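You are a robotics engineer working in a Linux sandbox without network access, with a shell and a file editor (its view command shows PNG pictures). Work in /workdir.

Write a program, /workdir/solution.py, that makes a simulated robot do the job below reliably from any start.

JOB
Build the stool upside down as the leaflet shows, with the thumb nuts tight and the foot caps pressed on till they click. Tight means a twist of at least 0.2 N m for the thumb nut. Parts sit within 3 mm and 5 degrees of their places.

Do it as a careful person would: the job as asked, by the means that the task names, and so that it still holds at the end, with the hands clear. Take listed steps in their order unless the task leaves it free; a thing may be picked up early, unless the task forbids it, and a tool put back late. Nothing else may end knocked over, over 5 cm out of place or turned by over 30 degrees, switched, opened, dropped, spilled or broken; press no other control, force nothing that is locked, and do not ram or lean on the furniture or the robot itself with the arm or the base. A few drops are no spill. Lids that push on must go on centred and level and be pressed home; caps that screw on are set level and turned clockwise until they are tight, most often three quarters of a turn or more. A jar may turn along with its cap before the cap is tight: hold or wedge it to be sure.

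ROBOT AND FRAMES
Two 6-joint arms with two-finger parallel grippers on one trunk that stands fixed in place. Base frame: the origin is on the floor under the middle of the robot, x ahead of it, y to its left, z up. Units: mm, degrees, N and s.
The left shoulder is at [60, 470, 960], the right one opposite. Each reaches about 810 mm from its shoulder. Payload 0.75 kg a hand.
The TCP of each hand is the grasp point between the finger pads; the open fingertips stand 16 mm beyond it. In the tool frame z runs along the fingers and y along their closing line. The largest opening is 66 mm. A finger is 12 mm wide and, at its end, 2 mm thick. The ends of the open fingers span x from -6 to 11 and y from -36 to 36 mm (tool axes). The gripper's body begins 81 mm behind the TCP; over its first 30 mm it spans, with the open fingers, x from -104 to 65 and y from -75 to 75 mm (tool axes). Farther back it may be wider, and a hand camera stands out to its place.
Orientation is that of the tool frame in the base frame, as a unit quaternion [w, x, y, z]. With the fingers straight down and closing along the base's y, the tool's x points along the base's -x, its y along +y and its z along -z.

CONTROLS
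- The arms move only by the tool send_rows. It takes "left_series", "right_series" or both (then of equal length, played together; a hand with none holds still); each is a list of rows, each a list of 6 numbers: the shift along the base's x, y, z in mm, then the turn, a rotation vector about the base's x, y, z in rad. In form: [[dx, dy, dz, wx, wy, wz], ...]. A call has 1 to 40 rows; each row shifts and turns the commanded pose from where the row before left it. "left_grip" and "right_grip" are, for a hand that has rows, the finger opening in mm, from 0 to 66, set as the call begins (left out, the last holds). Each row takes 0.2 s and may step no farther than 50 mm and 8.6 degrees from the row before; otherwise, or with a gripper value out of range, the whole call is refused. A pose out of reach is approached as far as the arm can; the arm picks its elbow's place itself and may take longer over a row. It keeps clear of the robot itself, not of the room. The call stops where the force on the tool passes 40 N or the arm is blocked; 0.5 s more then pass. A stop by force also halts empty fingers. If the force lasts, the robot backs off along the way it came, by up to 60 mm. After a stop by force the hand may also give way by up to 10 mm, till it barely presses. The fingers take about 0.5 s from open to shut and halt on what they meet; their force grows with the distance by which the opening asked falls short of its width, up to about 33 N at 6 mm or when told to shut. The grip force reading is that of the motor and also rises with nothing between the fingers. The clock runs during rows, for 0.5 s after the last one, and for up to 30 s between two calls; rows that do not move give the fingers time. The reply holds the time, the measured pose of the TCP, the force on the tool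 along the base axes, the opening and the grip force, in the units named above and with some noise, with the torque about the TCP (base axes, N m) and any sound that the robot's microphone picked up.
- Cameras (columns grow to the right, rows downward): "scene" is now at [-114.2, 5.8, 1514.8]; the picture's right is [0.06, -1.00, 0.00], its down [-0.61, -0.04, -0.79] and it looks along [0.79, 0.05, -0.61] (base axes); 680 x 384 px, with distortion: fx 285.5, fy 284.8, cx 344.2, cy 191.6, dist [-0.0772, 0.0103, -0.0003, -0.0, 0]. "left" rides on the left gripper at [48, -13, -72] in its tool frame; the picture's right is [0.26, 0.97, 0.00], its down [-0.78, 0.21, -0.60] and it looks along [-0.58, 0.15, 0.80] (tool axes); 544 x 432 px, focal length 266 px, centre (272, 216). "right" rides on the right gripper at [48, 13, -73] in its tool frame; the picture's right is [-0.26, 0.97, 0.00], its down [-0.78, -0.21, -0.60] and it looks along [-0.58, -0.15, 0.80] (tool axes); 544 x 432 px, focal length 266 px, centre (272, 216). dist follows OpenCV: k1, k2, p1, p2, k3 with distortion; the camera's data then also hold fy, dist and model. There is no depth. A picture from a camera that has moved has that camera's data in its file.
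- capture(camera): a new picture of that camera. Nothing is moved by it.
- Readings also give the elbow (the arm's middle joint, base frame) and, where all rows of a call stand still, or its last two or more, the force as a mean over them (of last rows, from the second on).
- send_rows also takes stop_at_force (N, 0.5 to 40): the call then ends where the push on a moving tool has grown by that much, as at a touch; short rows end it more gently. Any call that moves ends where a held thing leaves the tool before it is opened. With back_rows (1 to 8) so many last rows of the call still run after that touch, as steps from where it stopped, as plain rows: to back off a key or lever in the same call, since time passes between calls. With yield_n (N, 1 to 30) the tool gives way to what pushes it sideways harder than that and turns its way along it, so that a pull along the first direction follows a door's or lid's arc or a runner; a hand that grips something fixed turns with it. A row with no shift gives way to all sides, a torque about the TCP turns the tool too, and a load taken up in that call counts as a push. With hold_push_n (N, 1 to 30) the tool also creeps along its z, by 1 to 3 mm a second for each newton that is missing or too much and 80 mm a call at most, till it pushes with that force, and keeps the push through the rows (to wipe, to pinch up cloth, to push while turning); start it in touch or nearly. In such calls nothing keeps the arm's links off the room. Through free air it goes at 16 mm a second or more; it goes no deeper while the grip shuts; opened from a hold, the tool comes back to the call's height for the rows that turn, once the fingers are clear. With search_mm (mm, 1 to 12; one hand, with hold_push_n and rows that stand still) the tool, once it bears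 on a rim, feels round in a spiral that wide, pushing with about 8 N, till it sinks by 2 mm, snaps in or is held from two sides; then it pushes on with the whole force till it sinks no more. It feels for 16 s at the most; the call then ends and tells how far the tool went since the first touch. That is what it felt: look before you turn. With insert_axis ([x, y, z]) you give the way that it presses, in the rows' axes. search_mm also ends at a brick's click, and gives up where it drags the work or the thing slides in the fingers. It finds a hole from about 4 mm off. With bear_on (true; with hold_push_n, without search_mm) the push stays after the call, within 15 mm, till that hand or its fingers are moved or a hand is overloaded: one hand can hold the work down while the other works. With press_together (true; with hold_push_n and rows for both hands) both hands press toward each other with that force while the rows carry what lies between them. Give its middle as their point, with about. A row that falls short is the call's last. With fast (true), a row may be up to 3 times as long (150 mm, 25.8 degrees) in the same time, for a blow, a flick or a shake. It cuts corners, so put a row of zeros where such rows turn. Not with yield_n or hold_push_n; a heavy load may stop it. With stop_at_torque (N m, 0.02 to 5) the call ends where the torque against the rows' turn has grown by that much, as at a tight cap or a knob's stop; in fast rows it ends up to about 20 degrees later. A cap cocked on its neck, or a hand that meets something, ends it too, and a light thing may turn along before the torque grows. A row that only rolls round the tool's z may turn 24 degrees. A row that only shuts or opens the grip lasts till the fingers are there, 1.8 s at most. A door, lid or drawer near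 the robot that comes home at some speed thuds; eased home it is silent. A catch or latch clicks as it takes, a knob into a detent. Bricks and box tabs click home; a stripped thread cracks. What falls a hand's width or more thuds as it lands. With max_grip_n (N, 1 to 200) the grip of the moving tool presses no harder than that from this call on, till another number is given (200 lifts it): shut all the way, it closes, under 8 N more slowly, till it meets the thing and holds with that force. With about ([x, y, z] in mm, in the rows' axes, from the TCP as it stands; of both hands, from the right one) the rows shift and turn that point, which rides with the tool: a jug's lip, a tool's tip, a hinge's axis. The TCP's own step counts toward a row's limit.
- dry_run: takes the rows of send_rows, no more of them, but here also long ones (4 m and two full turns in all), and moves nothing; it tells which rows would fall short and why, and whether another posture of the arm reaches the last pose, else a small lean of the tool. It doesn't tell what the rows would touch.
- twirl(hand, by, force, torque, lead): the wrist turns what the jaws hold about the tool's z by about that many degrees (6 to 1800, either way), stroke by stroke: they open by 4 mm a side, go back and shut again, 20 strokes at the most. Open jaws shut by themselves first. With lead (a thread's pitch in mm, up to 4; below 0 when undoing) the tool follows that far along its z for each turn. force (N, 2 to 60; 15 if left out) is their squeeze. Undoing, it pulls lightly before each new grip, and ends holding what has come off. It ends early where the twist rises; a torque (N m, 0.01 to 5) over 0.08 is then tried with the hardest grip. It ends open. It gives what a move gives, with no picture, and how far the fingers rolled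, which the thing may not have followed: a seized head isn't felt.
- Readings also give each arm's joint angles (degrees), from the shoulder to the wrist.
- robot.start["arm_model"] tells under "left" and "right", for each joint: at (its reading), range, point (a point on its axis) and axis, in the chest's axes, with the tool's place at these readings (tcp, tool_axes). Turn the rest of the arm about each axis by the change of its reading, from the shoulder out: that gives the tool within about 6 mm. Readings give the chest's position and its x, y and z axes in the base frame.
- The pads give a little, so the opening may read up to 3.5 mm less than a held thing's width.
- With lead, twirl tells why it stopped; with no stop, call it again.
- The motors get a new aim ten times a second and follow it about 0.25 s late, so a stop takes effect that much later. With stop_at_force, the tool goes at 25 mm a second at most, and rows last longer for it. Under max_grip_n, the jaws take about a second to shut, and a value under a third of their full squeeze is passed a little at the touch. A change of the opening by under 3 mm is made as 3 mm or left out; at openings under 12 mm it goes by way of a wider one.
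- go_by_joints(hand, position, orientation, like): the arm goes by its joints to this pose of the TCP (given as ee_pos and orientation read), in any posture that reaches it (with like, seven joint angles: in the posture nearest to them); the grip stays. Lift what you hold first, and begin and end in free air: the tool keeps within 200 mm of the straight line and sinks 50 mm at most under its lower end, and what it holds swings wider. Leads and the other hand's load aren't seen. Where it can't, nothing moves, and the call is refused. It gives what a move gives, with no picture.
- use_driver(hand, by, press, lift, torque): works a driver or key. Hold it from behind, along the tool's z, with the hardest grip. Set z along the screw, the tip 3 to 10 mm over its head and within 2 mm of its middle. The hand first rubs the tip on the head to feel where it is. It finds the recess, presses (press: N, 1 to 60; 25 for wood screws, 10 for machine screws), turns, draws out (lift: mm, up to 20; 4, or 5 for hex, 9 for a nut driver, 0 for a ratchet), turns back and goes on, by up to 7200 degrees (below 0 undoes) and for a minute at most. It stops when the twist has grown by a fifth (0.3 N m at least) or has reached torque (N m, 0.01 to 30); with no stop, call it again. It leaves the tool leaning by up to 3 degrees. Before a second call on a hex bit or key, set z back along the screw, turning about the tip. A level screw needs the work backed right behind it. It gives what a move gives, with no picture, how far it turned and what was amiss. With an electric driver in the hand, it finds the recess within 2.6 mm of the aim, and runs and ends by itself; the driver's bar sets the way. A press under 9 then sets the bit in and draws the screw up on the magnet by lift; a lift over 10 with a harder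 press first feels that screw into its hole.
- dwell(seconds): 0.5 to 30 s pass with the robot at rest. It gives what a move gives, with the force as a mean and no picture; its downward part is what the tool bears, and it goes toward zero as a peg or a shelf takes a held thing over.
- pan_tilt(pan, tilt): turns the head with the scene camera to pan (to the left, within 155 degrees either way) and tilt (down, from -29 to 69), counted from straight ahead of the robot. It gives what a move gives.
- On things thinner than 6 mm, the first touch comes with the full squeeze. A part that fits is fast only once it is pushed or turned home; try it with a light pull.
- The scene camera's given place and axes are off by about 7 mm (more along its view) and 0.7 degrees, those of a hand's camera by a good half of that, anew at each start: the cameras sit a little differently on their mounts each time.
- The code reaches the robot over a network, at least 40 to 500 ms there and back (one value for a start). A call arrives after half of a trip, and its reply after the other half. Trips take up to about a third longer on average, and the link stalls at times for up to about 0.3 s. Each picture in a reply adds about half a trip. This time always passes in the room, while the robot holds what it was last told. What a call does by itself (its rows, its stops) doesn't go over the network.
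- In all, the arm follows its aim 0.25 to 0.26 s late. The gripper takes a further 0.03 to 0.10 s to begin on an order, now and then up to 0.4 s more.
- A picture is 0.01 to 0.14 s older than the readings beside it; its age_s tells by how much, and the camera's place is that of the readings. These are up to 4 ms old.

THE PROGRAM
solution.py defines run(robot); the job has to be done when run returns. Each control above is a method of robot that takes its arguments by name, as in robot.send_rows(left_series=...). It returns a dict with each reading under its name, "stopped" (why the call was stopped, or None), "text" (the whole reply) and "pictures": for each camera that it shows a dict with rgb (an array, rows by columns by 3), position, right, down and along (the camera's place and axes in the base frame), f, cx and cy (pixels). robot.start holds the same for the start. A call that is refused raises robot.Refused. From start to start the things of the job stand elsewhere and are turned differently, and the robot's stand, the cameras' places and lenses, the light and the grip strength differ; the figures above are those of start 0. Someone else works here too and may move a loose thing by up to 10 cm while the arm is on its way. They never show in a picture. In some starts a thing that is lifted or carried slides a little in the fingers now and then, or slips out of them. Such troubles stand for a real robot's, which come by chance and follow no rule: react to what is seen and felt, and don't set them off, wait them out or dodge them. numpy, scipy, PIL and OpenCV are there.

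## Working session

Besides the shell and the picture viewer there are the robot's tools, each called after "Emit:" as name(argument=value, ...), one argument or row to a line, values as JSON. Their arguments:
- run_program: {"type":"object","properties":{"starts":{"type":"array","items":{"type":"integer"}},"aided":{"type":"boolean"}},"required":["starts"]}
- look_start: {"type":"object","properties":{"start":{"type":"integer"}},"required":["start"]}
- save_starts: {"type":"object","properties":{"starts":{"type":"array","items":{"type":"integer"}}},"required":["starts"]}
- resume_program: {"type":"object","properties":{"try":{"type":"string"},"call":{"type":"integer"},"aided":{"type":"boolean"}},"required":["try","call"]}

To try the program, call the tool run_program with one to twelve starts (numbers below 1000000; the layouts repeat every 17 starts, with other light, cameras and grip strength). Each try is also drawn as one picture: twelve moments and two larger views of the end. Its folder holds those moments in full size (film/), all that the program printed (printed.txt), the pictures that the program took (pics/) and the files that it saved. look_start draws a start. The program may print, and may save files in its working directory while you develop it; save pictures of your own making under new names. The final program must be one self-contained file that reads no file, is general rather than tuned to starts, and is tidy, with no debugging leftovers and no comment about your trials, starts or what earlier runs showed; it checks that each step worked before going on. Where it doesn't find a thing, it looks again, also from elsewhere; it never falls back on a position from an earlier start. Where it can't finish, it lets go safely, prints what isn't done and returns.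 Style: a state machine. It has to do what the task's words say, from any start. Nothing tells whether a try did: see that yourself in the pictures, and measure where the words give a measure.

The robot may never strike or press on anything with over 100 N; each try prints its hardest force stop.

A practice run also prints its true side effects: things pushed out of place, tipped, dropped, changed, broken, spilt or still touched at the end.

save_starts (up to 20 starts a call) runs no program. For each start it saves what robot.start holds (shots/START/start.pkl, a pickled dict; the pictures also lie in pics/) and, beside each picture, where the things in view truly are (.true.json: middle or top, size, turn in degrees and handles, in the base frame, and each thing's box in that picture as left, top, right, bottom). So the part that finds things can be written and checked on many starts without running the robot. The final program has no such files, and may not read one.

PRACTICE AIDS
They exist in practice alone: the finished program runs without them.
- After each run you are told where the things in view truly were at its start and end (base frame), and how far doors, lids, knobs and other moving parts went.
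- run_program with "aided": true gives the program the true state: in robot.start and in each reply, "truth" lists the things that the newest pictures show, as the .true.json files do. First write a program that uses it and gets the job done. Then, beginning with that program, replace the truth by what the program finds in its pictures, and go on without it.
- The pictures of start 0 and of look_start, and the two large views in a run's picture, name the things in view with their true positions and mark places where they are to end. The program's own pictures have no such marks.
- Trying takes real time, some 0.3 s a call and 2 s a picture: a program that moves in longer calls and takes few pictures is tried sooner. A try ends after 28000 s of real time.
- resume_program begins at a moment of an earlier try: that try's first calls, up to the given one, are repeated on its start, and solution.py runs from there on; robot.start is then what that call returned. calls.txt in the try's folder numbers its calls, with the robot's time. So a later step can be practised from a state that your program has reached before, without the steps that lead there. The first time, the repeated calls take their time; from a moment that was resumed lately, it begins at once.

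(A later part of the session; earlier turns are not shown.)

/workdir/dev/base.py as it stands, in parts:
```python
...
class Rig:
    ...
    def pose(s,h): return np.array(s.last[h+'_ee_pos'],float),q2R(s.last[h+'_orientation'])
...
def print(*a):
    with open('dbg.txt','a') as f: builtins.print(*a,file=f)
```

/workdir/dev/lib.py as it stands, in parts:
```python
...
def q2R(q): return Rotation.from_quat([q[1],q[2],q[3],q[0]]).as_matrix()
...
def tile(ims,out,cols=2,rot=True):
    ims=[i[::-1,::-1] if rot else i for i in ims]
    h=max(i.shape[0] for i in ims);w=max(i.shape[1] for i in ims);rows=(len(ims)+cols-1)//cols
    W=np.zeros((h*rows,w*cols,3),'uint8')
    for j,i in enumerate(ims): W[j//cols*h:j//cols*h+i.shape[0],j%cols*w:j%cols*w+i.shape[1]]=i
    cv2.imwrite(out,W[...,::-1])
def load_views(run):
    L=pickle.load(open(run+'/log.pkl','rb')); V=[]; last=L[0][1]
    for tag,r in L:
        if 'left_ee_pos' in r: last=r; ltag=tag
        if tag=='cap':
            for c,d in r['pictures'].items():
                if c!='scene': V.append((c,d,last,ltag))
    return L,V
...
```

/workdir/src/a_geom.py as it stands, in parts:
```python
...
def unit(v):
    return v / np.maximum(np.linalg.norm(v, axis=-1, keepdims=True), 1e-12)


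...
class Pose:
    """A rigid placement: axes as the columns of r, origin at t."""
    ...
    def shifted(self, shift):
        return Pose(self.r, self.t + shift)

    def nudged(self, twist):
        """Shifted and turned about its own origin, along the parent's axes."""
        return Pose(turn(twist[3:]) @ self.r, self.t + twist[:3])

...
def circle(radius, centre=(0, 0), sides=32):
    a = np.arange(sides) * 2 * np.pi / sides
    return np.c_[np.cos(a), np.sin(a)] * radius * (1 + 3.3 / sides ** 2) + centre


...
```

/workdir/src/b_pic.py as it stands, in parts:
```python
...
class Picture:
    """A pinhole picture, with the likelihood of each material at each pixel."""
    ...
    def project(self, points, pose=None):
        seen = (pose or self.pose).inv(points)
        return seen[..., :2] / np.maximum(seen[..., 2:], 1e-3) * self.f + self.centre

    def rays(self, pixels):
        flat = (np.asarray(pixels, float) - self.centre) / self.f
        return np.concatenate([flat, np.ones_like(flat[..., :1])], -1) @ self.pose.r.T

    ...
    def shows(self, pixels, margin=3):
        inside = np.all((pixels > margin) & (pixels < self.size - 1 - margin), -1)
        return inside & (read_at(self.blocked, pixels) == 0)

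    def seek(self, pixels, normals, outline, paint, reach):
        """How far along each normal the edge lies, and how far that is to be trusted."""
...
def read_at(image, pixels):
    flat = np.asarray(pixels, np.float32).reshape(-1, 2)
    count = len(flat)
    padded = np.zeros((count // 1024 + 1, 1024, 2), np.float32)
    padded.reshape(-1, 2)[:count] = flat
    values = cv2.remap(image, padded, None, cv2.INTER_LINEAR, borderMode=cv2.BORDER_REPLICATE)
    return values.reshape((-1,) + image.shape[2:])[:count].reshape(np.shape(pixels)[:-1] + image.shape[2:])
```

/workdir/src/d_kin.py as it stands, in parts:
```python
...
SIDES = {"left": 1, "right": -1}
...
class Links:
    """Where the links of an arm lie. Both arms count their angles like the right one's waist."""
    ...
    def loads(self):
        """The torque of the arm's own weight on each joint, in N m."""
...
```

```bash
cd /workdir && cat > dev/an6.py <<'EOF'
exec(open('/workdir/dev/lib.py').read())
for s in (3,5,6,9):
    L=pickle.load(open(f'runs/007_start{s}/log.pkl','rb'))
    R=[(t,r) for t,r in L if t in('band','mid')]
    for k in range(6):
        h='left' if k<3 else 'right'; sg=SIDES[h]; B=R[5*k:5*k+5]
        e=np.array([np.array(r[h+'_joint angles'])[[0,1,3,4,5,6]]*(-sg,1,1,-sg,1,-sg)-r['aim'][h] for t,r in B])
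        print(s,h[0],k%3,'load',Links(np.array([60,470*sg,960.]),B[0][1]['aim'][h]).loads()[[1,2,4]],' | '.join(' '.join('%5.2f'%v for v in e[[0,2,4,1,3],j]) for j in (0,1,2,4)))
EOF
python3 dev/an6.py
```

```text
3 l 0 load [3.92 3.46 0.04]  0.06 -0.04 -0.04  0.26  0.16 |  1.95  1.75  1.85  0.25  0.45 | -0.20 -0.00 -0.10  0.80  0.60 | -0.15 -0.45 -0.55  0.25  0.45
3 l 1 load [8.71 3.52 0.14] -0.06 -0.06  0.04  0.34  0.24 |  1.84  2.44  2.44  0.44  0.14 |  0.37  0.97  1.07  0.67  1.57 | -0.07 -0.57 -0.77  0.03  0.03
3 l 2 load [6.76 3.7  0.13]  0.06 -0.24 -0.04  0.06  0.16 |  2.56  2.26  2.56 -0.14  0.36 | -0.27  0.03 -0.17  1.33  0.93 | -0.40 -0.30 -0.40  0.30 -0.10
3 r 0 load [3.91 3.46 0.04] -0.26 -0.26 -0.26  0.24 -0.06 |  1.75  1.85  1.75  0.25  0.15 |  0.20 -0.10  0.20  1.10  1.10 | -0.65 -0.55 -0.55 -0.15 -0.05
3 r 1 load [8.71 3.52 0.14] -0.34 -0.14 -0.24 -0.04  0.06 |  2.24  2.54  3.14 -0.06  0.94 |  1.47  0.57 -0.33  1.87 -0.03 | -0.57 -0.37  0.13 -0.07  0.63
3 r 2 load [6.75 3.69 0.16] -0.26 -0.16 -0.16  0.14  0.04 |  2.66  2.66  2.66  0.86  0.46 | -0.17 -0.27 -0.17  0.23  0.73 | -0.30 -0.00  0.20  0.40  0.30
5 l 0 load [3.92 3.46 0.04] -0.34  0.16 -0.04  0.06  0.06 |  1.85  2.05  2.25  0.35  0.15 | -0.30 -0.60 -0.60  0.30  0.50 | -0.05  0.15  0.25  0.65  0.35
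5 l 1 load [8.71 3.52 0.14] -0.16 -0.26 -0.06 -0.06  0.04 |  2.94  3.44  3.94  0.54  2.04 | -0.93 -0.53 -3.73  0.67 -2.93 |  0.43  0.33  2.13  0.33  2.33
5 l 2 load [6.76 3.7  0.13] -0.14 -0.24 -0.24 -0.24  0.16 |  2.66  2.66  2.56  0.36  0.36 | -0.07  0.13 -0.87  0.53  0.33 | -0.40 -0.40  0.30  0.80  0.60
5 r 0 load [3.91 3.46 0.04] -0.06 -0.06 -0.06 -0.16  0.44 |  1.65  1.45  1.75  0.05  0.05 |  0.10  0.40  0.10  0.70  0.80 | -0.55 -0.25 -0.25  0.25  0.35
5 r 1 load [8.71 3.52 0.14] -0.24 -0.04 -0.24  0.16  0.06 |  1.74  2.94  3.34  0.84  2.04 |  0.67  0.07 -0.63 -0.03 -2.53 | -0.47 -0.37  0.13  0.73  1.73
5 r 2 load [6.75 3.69 0.16] -0.06  0.14  0.04  0.34  0.34 |  2.96  2.56  2.36  0.36  0.16 | -0.47 -0.17 -0.27  0.43  0.43 | -0.10  0.10 -0.00  0.60  0.70
6 l 0 load [3.92 3.46 0.04] -0.14 -0.14 -0.34 -0.04  0.16 |  1.65  1.65  1.65 -0.15 -0.15 |  0.10 -0.20  0.20  0.60  0.80 | -0.25  0.15 -0.25  0.55  0.25
6 l 1 load [8.71 3.52 0.14] -0.36 -0.16 -0.16 -0.06  0.14 |  1.74  3.14  3.04 -0.56  0.74 |  0.37  0.17 -2.53  2.57  0.07 | -0.37 -0.37  1.43 -0.87  0.73
6 l 2 load [6.76 3.7  0.13] -0.14 -0.24 -0.04  0.16  0.16 |  2.66  2.76  2.86  0.36  0.66 |  0.23  0.33 -0.47  0.53  0.63 | -0.40 -0.30 -0.30  0.50 -0.00
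6 r 0 load [3.91 3.46 0.04] -0.26 -0.26 -0.16 -0.16  0.14 |  1.65  1.55  2.15  0.15  0.15 | -0.30 -0.10 -0.60  0.70  0.70 | -0.05 -0.25  0.05  0.35  0.35
6 r 1 load [8.71 3.52 0.14] -0.04 -0.14 -0.24  0.16  0.16 |  2.54  2.94  2.64 -0.16  1.44 | -0.93 -0.13  0.47  2.17 -1.03 |  0.73 -0.17 -0.07 -0.87  1.13
6 r 2 load [6.75 3.69 0.16] -0.26 -0.26 -0.06 -0.06  0.14 |  2.56  2.46  2.46  0.46  0.16 | -0.07 -0.27 -0.17  0.73  1.03 | -0.30 -0.10 -0.00 -0.00  0.20
9 l 0 load [3.92 3.46 0.04] -0.04 -0.04 -0.04 -0.14  0.26 |  1.45  1.95  1.65  0.15  0.15 |  0.30 -0.00  0.20  0.80  1.10 | -0.25 -0.55 -0.45  0.55 -0.15
9 l 1 load [8.71 3.52 0.14] -0.06 -0.06 -0.06  0.04  0.14 |  3.34  4.44  3.44 -0.06  1.64 | -1.33 -3.13 -2.23  1.77 -1.43 |  1.13  1.83  0.83 -0.07  1.43
9 l 2 load [6.76 3.7  0.13] -0.04 -0.04 -0.14  0.16 -0.14 |  2.46  2.26  2.26  0.26  0.06 |  0.43  0.33  0.43  1.03  1.33 | -0.60 -0.30 -0.20  0.20  0.20
9 r 0 load [3.91 3.46 0.04] -0.26 -0.16 -0.46  0.24 -0.26 |  2.25  1.95  1.55  0.45  0.55 | -0.30 -0.10 -0.00  0.80  0.20 | -0.35 -0.45 -0.25  0.05  0.45
9 r 1 load [8.71 3.52 0.14]  0.06 -0.04  0.16  0.36  0.16 |  3.14  3.24  3.14  1.14  1.04 | -0.23 -0.13 -0.13 -0.63 -0.33 | -0.07 -0.27 -0.07  1.13  0.53
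9 r 2 load [6.75 3.69 0.16] -0.46 -0.16 -0.16  0.04  0.04 |  2.66  2.66  2.46  0.36  0.26 |  0.03 -0.47  0.13  0.63  0.93 | -0.70  0.10 -0.30  0.20  0.20
```

```bash
cd /workdir && cat > dev/f2.py <<'EOF'
exec(open('/workdir/dev/lib.py').read())
sets=[]
for run in ['006_start1','007_start3','007_start5','007_start6','007_start9']:
    L,V=load_views('runs/'+run); st=L[0][1]
    for h in SIDES:
        G=[v for v in V if v[3]=='grip' and v[0]==h]
        if not G: continue
        m=Pose(q2R(st[h+'_orientation']),st[h+'_ee_pos']).inv*Picture(st['pictures'][h]).given
        sets.append((h,m,[(Picture(d),r[h+'_gripper_width']) for _,d,r,_ in G]))
for s in range(17):
    st=pickle.load(open(f'shots/{s}/start.pkl','rb'))
    for h in SIDES:
        p=Picture(st['pictures'][h]); m=Pose(q2R(st[h+'_orientation']),st[h+'_ee_pos']).inv*p.given
        sets.append((h,m,[(p,st[h+'_gripper_width'])]))
pickle.dump([(h,m.r,m.t,[(p.rgb.astype('uint8'),w) for p,w in G]) for h,m,G in sets],open('dev/fing.pkl','wb'))
h,m,G=sets[0]; p,w=G[8]; p.pose=m.shifted(np.array([-1.4,1.8,-4.7]))
for uv,y in [((183,129),-1),((183,155),-1),((42,405),-1),((357,174),1),((347,205),1),((388,405),1)]:
    r=p.rays(np.array(uv,float)); print(uv,p.pose.t+r*(y*w/2-p.pose.t[1])/r[1])
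for uv,y in [((0,134),-1),((490,263),1)]:
    r=p.rays(np.array(uv,float)); print(uv,[p.pose.t+r*(y*(w/2+k)-p.pose.t[1])/r[1] for k in (5,10,15)])
ims=[(255*(G[k][0].rgb/255.)**.5).astype('uint8') for h,m,G in sets[1:5] for k in (0,2)]
tile([cv2.resize(i,None,fx=.62,fy=.62) for i in ims],'v/a.png',4,rot=False)
EOF
python3 dev/f2.py
```

```text
(183, 129) [  9.48 -32.85  14.56]
(183, 155) [ -1.66 -32.85  17.23]
(42, 405) [ -7.23 -32.85 -62.06]
(357, 174) [ 9.11 32.85 13.92]
(347, 205) [-2.53 32.85  9.36]
(388, 405) [-14.93  32.85 -54.34]
(0, 134) [array([ 29.42, -37.85, -48.03]), array([ 26.07, -42.85, -42.52]), array([ 22.72, -47.85, -37.01])]
(490, 263) [array([ 21.99,  37.85, -42.68]), array([ 19.42,  42.85, -39.15]), array([ 16.85,  47.85, -35.63])]
```

View /workdir/v/a.png

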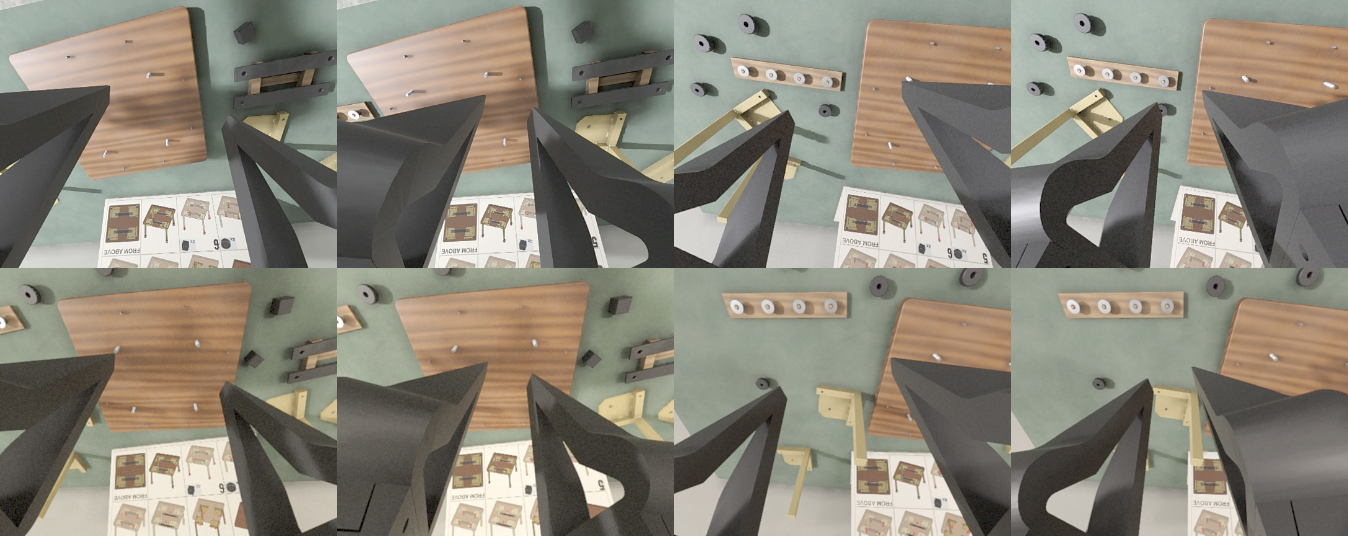

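```bash
cd /workdir && cat > dev/f3.py <<'EOF'
exec(open('/workdir/dev/lib.py').read())
S=[]
for h,r,t,G in pickle.load(open('dev/fing.pkl','rb')):
    m=Pose(r,t); ps=[]
    for rgb,w in G:
        if w<14: continue
        p=Picture(dict(f=266.1,cx=272,cy=216,rgb=rgb,position=t,right=r[:,0],down=r[:,1],along=r[:,2])); p.smooth=p.smooth; p.paint={'finger':p.paint['finger']}; ps.append((p,w))
    S.append([h,m,ps,np.zeros(6)])
# segments: back edge, tip edge, inner edge
M0=np.array([[[9,1.5,16],[20,10,-30]],[[9,0,16],[-2,0,16]],[[-2,0,16],[-13,0,-50]]],float); M=M0.copy()
T=[np.linspace(.05,.95,20),np.linspace(.2,.8,6),np.linspace(.05,.95,20)]
def pts(M,w):
    P=np.vstack([a+(b-a)*t[:,None] for (a,b),t in zip(M,T)]); D=np.vstack([np.tile(b-a,(len(t),1)) for (a,b),t in zip(M,T)])
    return np.vstack([(P+[0,w/2,0])*[1,s,1] for s in(1,-1)]),np.vstack([D*[1,s,1] for s in(1,-1)])
for it,(reach,sc) in enumerate([(30,10),(20,5),(10,2.5),(6,1.2),(4,.6),(3,.4),(3,.4)]):
    obs=[]
    for i,(h,m,ps,x) in enumerate(S):
        cam=m.nudged(x)
        for p,w in ps:
            P,D=pts(M,w); uv=p.project(P,cam); n=unit((p.project(P+.01*D,cam)-uv)[:,::-1]*(1,-1))
            inn=p.project(np.c_[np.full(len(P),5.),np.sign(P[:,1])*(w/2+4),np.minimum(P[:,2],10)-3],cam)-uv
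            n*=-np.sign((n*inn).sum(1))[:,None]
            sh,wt=p.seek(uv,n,np.ones(len(P),bool),'finger',reach); obs.append((i,p,w,uv+n*sh[:,None],n,wt*p.shows(uv)))
    for gn in range(3):
        N=18+6*len(S); H=np.zeros((N,N)); g=np.zeros(N); R=[]
        for i,p,w,uv,n,wt in obs:
            f=lambda M,x:((p.project(pts(M,w)[0],S[i][1].nudged(x))-uv)*n).sum(1)
            x=S[i][3]; r=f(M,x); Jm=np.zeros((len(r),N))
            for a in range(18): Jm[:,a]=(f(M+np.eye(18)[a].reshape(M.shape)*.01,x)-r)/.01
            for a in range(6): d=1e-2 if a<3 else 1e-4; Jm[:,18+6*i+a]=(f(M,x+np.eye(6)[a]*d)-r)/d
            W=wt/(1+(r/sc)**2)/sc**2*.2; H+=Jm.T@(Jm*W[:,None]); g+=Jm.T@(W*r); R.append(np.where(wt>.3,r,np.nan))
        sm=np.full(M.shape,3.); sm[0,:,2]=.01; sm[1,:,0]=.01; sm[2,:,2]=.01; sm[1,:,1]=.05; sm[2,:,1]=.05; sm[1,:,2]=.3
        if it<2: sm[:]=np.minimum(sm,.3)
        pr=1/np.r_[sm.ravel(),np.tile([2.5,2.5,2.5,.005,.005,.005],len(S))]**2
        x=-np.linalg.solve(H+np.diag(pr),g+pr*np.r_[(M-M0).ravel(),np.concatenate([s[3] for s in S])])
        M+=x[:18].reshape(M.shape)
        for i,s in enumerate(S): s[3]+=x[18+6*i:24+6*i]
    R=np.array(R); print(it,np.nanmedian(abs(R)),M.reshape(3,6).tolist() if it==6 else '')
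print(M.reshape(3,6)); print(np.nanmedian(R,0).reshape(2,-1))
Xs=np.array([s[3]*[1,1,1,57,57,57] for s in S]); print(Xs[:9]); print(Xs.mean(0),Xs.std(0))
for h in SIDES: print(h,np.mean([x for x,s in zip(Xs,S) if s[0]==h],0))
for i,k in ((1,15),(2,16),(3,19),(4,20),(5,21),(6,22),(0,11)): print(Xs[i]-Xs[k])
pickle.dump((M,[s[3] for s in S]),open('dev/fing2.pkl','wb'))
EOF
python3 dev/f3.py
```

```text
0 3.3586104571183713 
1 2.2119346868430236 
2 1.3702861043788404 
3 0.9836940236772971 
4 0.6359337874470142 
5 0.4358574129998737 
6 0.38720099213307085 [[8.6048575216799, 0.984088961518365, 15.99999594778231, 18.795792853103794, 18.456664437303758, -29.999970623558053], [8.999999072574667, 0.01981416565448359, 15.818158283590272, -2.0000008724539304, 0.018365669413557984, 15.85085453345908], [-0.6268309660311933, 0.023690328239796173, 15.999997893310388, -14.593582778819096, 0.030002769220761016, -49.9999954871919]]
[[  8.6    0.98  16.    18.8   18.46 -30.  ]
 [  9.     0.02  15.82  -2.     0.02  15.85]
 [ -0.63   0.02  16.   -14.59   0.03 -50.  ]]
[[ 0.07  0.03  0.11 -0.1   0.07 -0.04 -0.07  0.01 -0.06 -0.11 -0.1  -0.04 -0.16 -0.13 -0.03 -0.    0.06 -0.    0.01 -0.04  0.08  0.19  0.3   0.11  0.1   0.06 -0.01  0.01  0.01  0.   -0.04 -0.01
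  -0.04 -0.11 -0.03  0.01 -0.02 -0.07 -0.02  0.06 -0.02 -0.01  0.09  0.21  0.03  0.05]
 [ 0.1   0.17  0.05  0.18  0.05  0.04 -0.04 -0.03  0.02 -0.37  0.   -0.25 -0.06 -0.26 -0.03  0.05 -0.55 -0.05  0.02  0.14  0.22  0.36  0.05  0.33  0.22  0.31  0.02 -0.03  0.1   0.13  0.07  0.09
   0.06 -0.01 -0.   -0.03  0.03  0.04  0.01 -0.04 -0.03  0.    0.01 -0.09  0.04  0.05]]
[[-1.87 -3.14  1.87 -0.32  0.05  0.24]
 [-2.15 -0.04  3.86  0.05  0.08 -0.01]
 [-2.45 -3.22  0.17 -0.04 -0.07 -0.02]
 [-1.5   0.41  3.24 -0.06  0.12 -0.11]
 [ 0.03  2.87  1.84 -0.48 -0.17  0.19]
 [ 6.   -1.24 -3.7  -0.03  0.04  0.37]
 [ 0.66  0.95 -4.14  0.12 -0.01 -0.06]
 [ 1.48 -0.3  -0.28  0.    0.    0.06]
 [ 0.86  1.55 -2.63  0.09  0.21  0.07]]
[ 0.03  0.24  0.49 -0.03  0.01  0.02] [2.25 2.06 2.02 0.13 0.09 0.11]
left [-0.2   0.94  0.72 -0.03  0.01  0.02]
right [ 0.27 -0.49  0.26 -0.04 -0.    0.03]
[ 0.54 -0.62 -1.38  0.05  0.04  0.01]
[-1.12 -1.04  1.18 -0.16 -0.12 -0.06]
[ 0.1  -0.04  1.61 -0.06  0.09 -0.11]
[ 0.22  0.41 -1.09 -0.2  -0.    0.15]
[ 0.47 -1.06 -3.    0.03 -0.03  0.27]
[ 0.99  1.28 -2.22  0.12 -0.   -0.24]
[ 0.43 -6.44  1.69 -0.32  0.09  0.23]
```

```bash
cd /workdir && cat >> dev/f3.py <<'EOF'
ims=[]
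for i,k in ((0,0),(0,3),(0,6),(1,0),(1,2),(2,2)):
    h,m,ps,x=S[i]; p,w=ps[k]; im=(255*(p.rgb/255.)**.5).astype('uint8')
    for u in p.project(pts(M,w)[0],m.nudged(x)): cv2.circle(im,tuple(int(round(a)) for a in u),1,(0,255,255),-1)
    ims.append(im[80:400,40:500])
tile(ims,'v/a.png',3,rot=False)
for o,r in list(zip(obs,R))[:24]: print(o[0],o[2],np.array([np.nanmedian(r[a:b]) for a,b in((0,10),(10,20),(20,26),(26,36),(36,46),(46,56),(56,66),(66,72),(72,82),(82,92))]))
EOF
python3 dev/f3.py 2>/dev/null | tail -24
```

```text
0 49.9 [-0.88  1.98   nan  0.7   0.32   nan   nan   nan   nan   nan]
0 40.0 [-0.85  0.91   nan -0.14  0.36   nan   nan   nan   nan   nan]
0 30.0 [  nan  0.38   nan -0.79  0.22   nan   nan   nan   nan   nan]
0 25.9 [  nan  0.03   nan -1.    0.31   nan   nan   nan   nan   nan]
0 19.9 [  nan -0.78   nan -1.55  0.92   nan   nan   nan   nan   nan]
0 16.1 [  nan -0.7  -0.3  -2.03  0.58   nan   nan   nan   nan   nan]
0 65.7 [-0.93  0.01   nan  0.83 -0.16  0.87   nan   nan   nan   nan]
1 66.1 [-0.08 -0.05  2.04 -0.23 -0.13  2.77  0.8    nan   nan   nan]
1 39.9 [ 0.01 -0.11  1.29  0.51  2.02   nan   nan   nan   nan   nan]
1 25.8 [ 0.1  -0.01  1.21   nan   nan   nan   nan   nan   nan   nan]
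1 16.0 [ 0.18  0.03 -0.08  0.84 -0.11 -1.94 -2.53   nan   nan   nan]
1 65.7 [ 0.01  0.9   2.44  0.1   0.34  2.71 -1.17   nan   nan   nan]
2 66.1 [ 0.27  1.63  0.    0.15   nan -0.01  1.03  0.39 -0.81 -0.32]
2 39.9 [  nan   nan  0.14  0.42   nan  0.02 -0.38  0.43  0.6   2.55]
2 25.8 [-0.5    nan   nan   nan   nan  0.01 -0.48  0.42  0.75   nan]
2 16.0 [-0.11   nan  1.32  0.47   nan  0.02 -0.43 -0.11  1.1    nan]
2 66.1 [-0.    0.37 -0.01  0.35   nan  0.01  0.02  0.4  -0.82 -0.37]
3 66.1 [-0.03   nan  0.05 -0.04  0.17   nan -0.17 -1.09 -0.29  1.42]
3 39.9 [-0.51 -0.56  2.02   nan   nan  1.86  0.26   nan   nan   nan]
3 25.9 [ 0.42 -1.5    nan   nan   nan  1.81   nan  1.37   nan   nan]
3 16.1 [ 0.05 -1.     nan   nan   nan  0.77  0.72  1.27   nan   nan]
3 66.1 [-0.07 -0.12   nan -0.07  0.21  2.49 -0.29 -0.51 -0.43  0.62]
4 66.1 [  nan   nan   nan  2.39   nan -0.02  0.17  1.7   0.06 -0.06]
4 39.9 [ 0.16   nan   nan   nan   nan -0.4   1.58  2.15  1.53  3.23]
```

View /workdir/v/a.png

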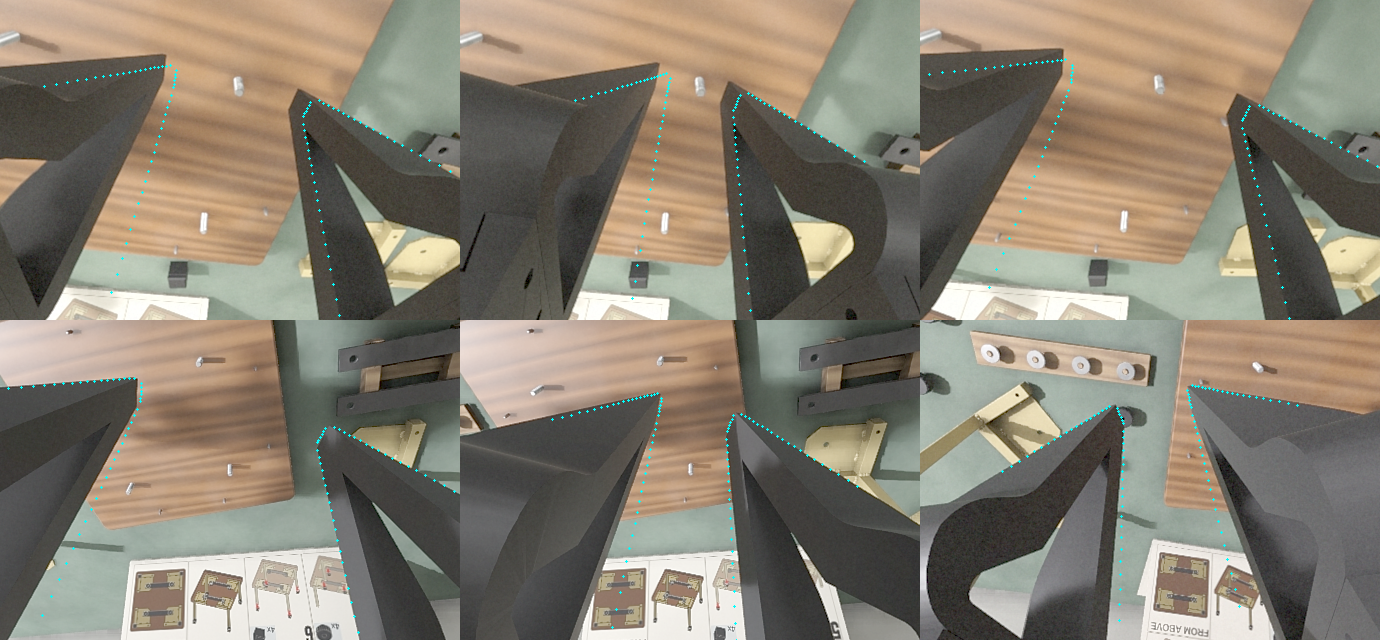

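```bash
cd /workdir && python3 - <<'EOF'
import re
s=open('dev/f3.py').read()
s=s.replace("M0=np.array([[[9,1.5,16],[20,10,-30]],[[9,0,16],[-2,0,16]],[[-2,0,16],[-13,0,-50]]],float)","M0=np.array([[[8.6,1,16],[19,17,-30]],[[9,0,16],[-2,0,16]],[[-2,0,16],[-13,4,-50]]],float)")
s=s.replace("sm[2,:,1]=.05;","sm[2,0,1]=.3;").replace("if it<2: sm[:]=np.minimum(sm,.3)","")
s=s.replace("for it,(reach,sc) in enumerate([(30,10),(20,5),(10,2.5)","S[0][3][:3]=(-1.5,1.8,-4.5)\nfor it,(reach,sc) in enumerate([(30,15),(30,10),(25,8),(20,5),(10,2.5)")
open('dev/f3.py','w').write(s)
EOF
python3 dev/f3.py 2>/dev/null | head -52
```

```text
0 2.6333727596191996 
1 2.0178896745389228 
2 1.787409522983793 
3 1.377767032312434 
4 0.8746130007883297 
5 0.5301576203455882 
6 0.32287239412239266 [[8.17963950743343, 2.4231825910555145, 16.00000534828899, 17.724598740461985, 22.191033643511584, -29.999984293925635], [9.000001150124406, 0.006011821370750063, 16.019997157844553, -1.9999987730967108, 0.0007349159840391166, 16.061507127887975], [-1.9206388051966186, 0.3597304495949083, 16.000038177620393, -25.666173562486758, 6.92139973082795, -49.99995328038937]]
7 0.21442169952115175 
8 0.165773945051644 
[[  8.31   2.37  16.    17.6   22.58 -30.  ]
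 [  9.     0.01  15.99  -2.    -0.    16.06]
 [ -1.87   0.32  16.   -25.7    6.93 -50.  ]]
[[ 0.02 -0.07 -0.05  0.02 -0.   -0.04  0.01  0.01 -0.1  -0.01  0.01 -0.04 -0.09 -0.1  -0.02  0.09 -0.    0.17 -0.02 -0.14  0.08  0.06  0.02 -0.01  0.    0.02 -0.    0.03 -0.    0.06 -0.01  0.08
  -0.    0.01 -0.04 -0.02 -0.02 -0.03 -0.02  0.01 -0.   -0.02  0.02  0.    0.01  0.02]
 [ 0.31  0.07  0.2  -0.01  0.02 -0.02  0.01 -0.   -0.04 -0.04  0.02 -0.03 -0.01  0.    0.02  0.03 -0.01  0.    0.01 -0.   -0.02  0.04 -0.03  0.   -0.08 -0.02  0.02  0.04  0.1   0.04  0.05  0.03
   0.06  0.    0.01  0.    0.03  0.02  0.01  0.03  0.    0.01 -0.02 -0.01  0.02  0.  ]]
[[-2.45  2.86  0.45 -0.22  0.01  0.2 ]
 [-3.15  0.48  6.81 -0.07  0.11  0.1 ]
 [-2.68 -2.97  0.38  0.11  0.12 -0.11]
 [-0.82 -0.83  2.23 -0.09  0.24 -0.01]
 [ 0.09  4.03  2.24 -0.19 -0.07  0.18]
 [ 7.7  -3.37 -7.36 -0.1  -0.12 -0.15]
 [ 1.14  1.1  -4.62  0.03  0.   -0.11]
 [ 1.61 -1.07  0.13 -0.16 -0.01  0.08]
 [ 0.68  2.36 -1.98  0.35  0.25  0.13]]
[ 0.23  0.56 -0.27 -0.01 -0.    0.  ] [2.82 2.14 2.73 0.13 0.1  0.11]
left [-0.15  0.71 -0.18 -0.04 -0.01  0.  ]
right [ 0.63  0.39 -0.36  0.02  0.    0.01]
[-2.25 -0.96  5.88 -0.05  0.04  0.04]
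[-0.28 -0.06 -1.43  0.01  0.02 -0.05]
[ 0.15 -0.03  1.77  0.08  0.16 -0.11]
[-0.16  0.31 -0.26 -0.01 -0.01  0.21]
[ 2.01 -2.87 -7.39 -0.06 -0.07 -0.26]
[ 0.1  -0.08  0.05  0.07 -0.01 -0.12]
[-1.05  0.88  2.56 -0.32  0.08  0.24]
0 49.9 [-2.52 -0.02   nan  0.3  -0.01   nan  0.24   nan   nan   nan]
0 40.0 [-2.89 -0.5    nan   nan  0.12  0.57  0.03   nan   nan   nan]
0 30.0 [  nan -0.5    nan   nan  0.25   nan -0.22   nan  1.94  2.91]
0 25.9 [  nan -3.09   nan   nan  0.82   nan  0.76   nan  1.51  2.51]
0 19.9 [  nan -0.48   nan   nan  1.01   nan   nan   nan  0.58  1.35]
0 16.1 [  nan  0.54   nan   nan  0.79   nan  0.08   nan -0.39  0.41]
0 65.7 [-2.19  0.81   nan -0.17 -1.59   nan -0.9    nan -1.59 -1.05]
1 66.1 [ 0.01 -0.28 -0.02 -0.09 -0.08   nan  2.06   nan   nan -0.38]
1 39.9 [ 0.01 -0.11 -0.01 -0.03  0.09   nan -0.1    nan   nan -0.42]
1 25.8 [ 0.02  0.01  1.74   nan  0.02   nan   nan   nan   nan -0.5 ]
1 16.0 [ 0.1   0.1  -0.12 -0.53 -0.4   0.15  0.07  2.86  1.37  2.04]
1 65.7 [-0.07 -0.43  0.41  0.29   nan   nan -0.43  0.49  0.09  0.45]
2 66.1 [-0.1  -0.14  0.09 -0.49 -0.09 -0.09  0.67  0.12  0.02  0.07]
2 39.9 [-0.1    nan  0.4   2.55 -0.03  0.04  0.03  0.13  0.01  0.12]
2 25.8 [-0.02 -0.08   nan -0.43  0.04  0.11  0.    0.09 -0.27  1.07]
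2 16.0 [ 0.33  0.01  1.86  2.62 -0.6   0.38  0.32 -0.43 -0.52 -0.53]
2 66.1 [-0.14 -0.11  0.07 -0.45 -0.35 -0.09  0.67  0.13 -0.    0.07]
```

View /workdir/v/a.png

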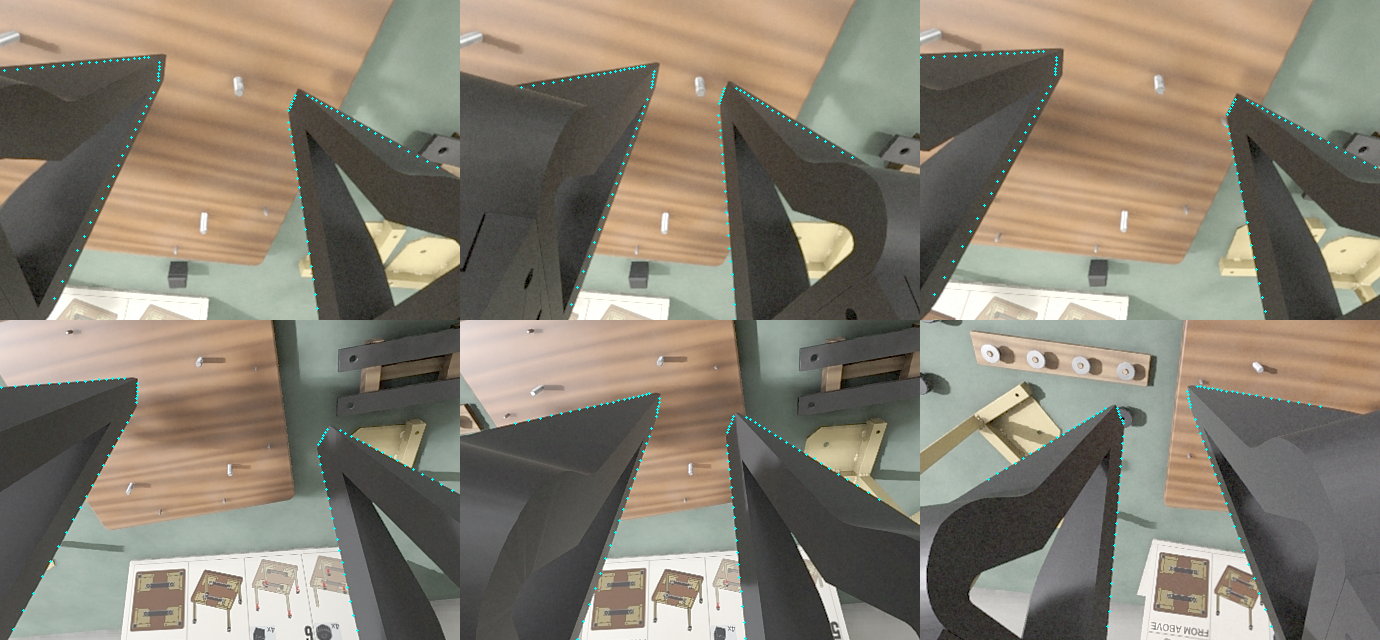

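```bash
cd /workdir && python3 - <<'EOF'
s=open('dev/f3.py').read()
s=s.replace("p.paint={'finger':p.paint['finger']}","p.paint={'finger':-np.log(p.grey)/1.2}")
s=s.replace("M0=np.array([[[8.6,1,16],[19,17,-30]],[[9,0,16],[-2,0,16]],[[-2,0,16],[-13,4,-50]]],float)","M0=np.array([[[8.3,2.3,16],[17.6,22.6,-30]],[[9,0,16],[-2,0,16]],[[-2,0,16],[-25.7,6.9,-50]]],float)")
s=s.replace("S[0][3][:3]=(-1.5,1.8,-4.5)\nfor it,(reach,sc) in enumerate([(30,15),(30,10),(25,8),(20,5),(10,2.5)","""GR=np.array(list(itertools.product(np.arange(-10,10.1,1),repeat=3)))
def grid():
  for s in S:
    sc=-(GR**2).sum(1)*.02
    for p,w in s[2]:
        cam=s[1]; P,D=pts(M,w); uv=p.project(P,cam); n=unit((p.project(P+.01*D,cam)-uv)[:,::-1]*(1,-1))
        inn=p.project(np.c_[np.full(len(P),5.),np.sign(P[:,1])*(w/2+4),np.minimum(P[:,2],10)-3],cam)-uv
        n*=-np.sign((n*inn).sum(1))[:,None]; k=p.shows(uv,10)
        uv=p.project(P[k][None]-GR[:,None],cam); im=cv2.GaussianBlur(p.paint['finger'],(0,0),1.5)
        sc=sc+np.clip(read_at(im,uv-2*n[k])-read_at(im,uv+2*n[k]),0,.5).sum(1)
    s[3][:]=np.r_[GR[sc.argmax()],0,0,0]
grid()
for it,(reach,sc) in enumerate([(8,3),(8,2),(6,1.5)""").replace("    obs=[]\n","    obs=[]\n    if it==2: grid()\n",1)
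s=s.replace("sh,wt=p.seek(uv,n,","vis=np.ones(92,bool); vis[[a+b for a in (0,46) for b in range(10,20)]]=w>60\n            sh,wt=p.seek(uv,n,").replace("wt*p.shows(uv)","wt*p.shows(uv)*vis")
open('dev/f3.py','w').write(s)
EOF
python3 dev/f3.py 2>/dev/null | head -46 | cut -c1-200
```

```text
0 0.3418815644962575 
1 0.24772657387584493 
2 0.19421166199624618 
3 0.14094801511236554 
4 0.09708923172742669 
5 0.07402673741895055 
6 0.0748786304773196 [[8.129749863543264, 2.3417476512419744, 15.999999729392364, 17.406822755669047, 22.42938808662138, -30.000001429462387], [8.999999314632372, 0.009447426393744194, 16.287365941908
[[  8.13   2.34  16.    17.41  22.43 -30.  ]
 [  9.     0.01  16.29  -2.    -0.02  16.3 ]
 [ -1.79   0.01  16.   -25.75   6.71 -50.  ]]
[[-0.    0.    0.01  0.02  0.01  0.01  0.03  0.01  0.02  0.02 -0.    0.01 -0.02 -0.01  0.    0.01 -0.02  0.   -0.02  0.02  0.03 -0.01  0.02  0.01 -0.02  0.    0.02  0.01  0.02  0.   -0.01  0.
   0.   -0.   -0.01 -0.02 -0.    0.   -0.   -0.02 -0.02 -0.    0.    0.04 -0.   -0.02]
 [ 0.02  0.01  0.04 -0.    0.02 -0.    0.01 -0.    0.03  0.01  0.    0.02  0.01  0.01  0.01  0.01  0.01  0.01  0.03 -0.02  0.02  0.03  0.    0.01 -0.01  0.   -0.01  0.01  0.02 -0.02  0.01 -0.
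  -0.01 -0.   -0.02 -0.01 -0.   -0.01  0.02  0.03 -0.01  0.02 -0.01  0.04  0.02  0.03]]
[[ -2.07   1.75  -3.32   0.08  -0.18  -0.23]
 [ -3.72   0.51   7.1   -0.05   0.28   0.08]
 [ -3.15  -3.06   0.73   0.08   0.21  -0.12]
 [ -1.31  -0.75   1.25  -0.32   0.06   0.16]
 [ -0.58   4.36   2.63  -0.1    0.01   0.44]
 [  8.22  -3.96 -10.29   0.02  -0.09  -0.06]
 [  0.15   1.77  -5.32   0.05   0.11   0.41]
 [  1.21  -1.34  -1.7   -0.15  -0.19  -0.02]
 [  0.96   2.59  -4.49   0.2    0.33  -0.11]]
[ 0.    0.61 -0.95 -0.02 -0.01  0.06] [3.25 2.39 3.83 0.16 0.18 0.21]
left [-0.46  0.43 -0.88 -0.05 -0.05 -0.03]
right [ 0.48  0.8  -1.03  0.    0.03  0.16]
[-0.15  0.06  0.1   0.    0.09  0.01]
[-0.09 -0.06 -0.   -0.02  0.07 -0.02]
[-0.04 -0.07  0.06 -0.04  0.03 -0.02]
[-0.1   0.1   0.06  0.04  0.06  0.04]
[ 0.04 -0.01 -0.21 -0.01  0.04  0.01]
[-0.06  0.14 -0.18  0.04  0.1   0.05]
[-0.04  0.01  0.07  0.    0.02 -0.  ]
0 49.9 [-0.01   nan  0.07  0.12  0.1  -0.21   nan  0.11 -0.02  0.06]
0 40.0 [ 0.04   nan -0.07 -0.07 -0.09 -0.03   nan -0.06 -0.1  -0.06]
0 30.0 [ 0.09   nan -0.08 -0.03 -0.13 -0.01   nan -0.   -0.08 -0.02]
0 25.9 [ 0.06   nan  0.05  0.07  0.1  -0.02   nan  0.09  0.03  0.14]
0 19.9 [ 0.07   nan  0.06  0.11  0.15 -0.01   nan  0.1   0.01  0.12]
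0 16.1 [ 0.17   nan -0.19 -0.23 -0.19  0.19   nan -0.09 -0.3  -0.09]
0 65.7 [-0.09 -0.12  0.04  0.01  0.06 -0.25 -0.02 -0.05 -0.05 -0.13]
1 66.1 [ 0.07  0.05 -0.08 -0.35 -0.31  0.06  0.12 -0.26 -0.33 -0.51]
1 39.9 [ 0.07   nan  0.02 -0.    0.07  0.03   nan  0.01 -0.01  0.02]
1 25.8 [ 0.05   nan -0.03  0.08  0.16 -0.02   nan  0.15  0.08  0.19]
1 16.0 [ 0.11   nan -0.14 -0.1   0.    0.38   nan  0.01 -0.08 -0.01]
1 65.7 [-0.02 -0.08  0.28  0.08  0.37 -0.03 -0.24  0.27  0.21  0.23]
2 66.1 [-0.07  0.03  0.02 -0.14 -0.15  0.05 -0.09  0.02 -0.05 -0.04]
```

```bash
cd /workdir
cat > dev/f4.py <<'EOF'
exec(open('/workdir/dev/lib.py').read())
M,Xs=pickle.load(open('dev/fing2.pkl','rb')); D=pickle.load(open('dev/fing.pkl','rb'))
TIP=[(8.2,0,16.3),(-1.9,0,16.3),(8.2,2.3,16.3),(-1.9,2.3,16.3)]
WEDGE=TIP+[(-30,7.9,-62),(-19,34,-62),(17.4,22.4,-30),(21,3.8,-21),(20,8,-62),(20,34,-62)]
BLOCK=[(x,y,z) for x,z in((21,-36),(27,-39),(31,-44),(33,-51),(30,-66),(0,-66)) for y in (5,25)]
ims=[]
for i,k in ((0,8),(0,1),(0,4),(1,2),(5,0),(5,1),(5,3),(6,2),(2,3)):
    h,r,t,G=D[i]; rgb,w=G[k]; cam=Pose(r,t).nudged(Xs[i]); p=Picture(dict(f=266.1,cx=272,cy=216,rgb=rgb,position=t,right=r[:,0],down=r[:,1],along=r[:,2]))
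    im=(255*(p.rgb/255.)**.5).astype('uint8').copy()
    for s in(1,-1):
        for B,c in((WEDGE,(0,255,255)),(BLOCK,(255,0,255))):
            uv=p.project((np.array(B)+[0,w/2,0])*[1,s,1],cam); cv2.polylines(im,[cv2.convexHull(np.clip(uv,-5000,5000).round().astype('int32'))],True,c)
    ims.append(cv2.resize(im[60:],None,fx=.85,fy=.85))
tile(ims,'v/a.png',3,rot=False)
EOF
python3 dev/f4.py
```

```text
(no output)
```

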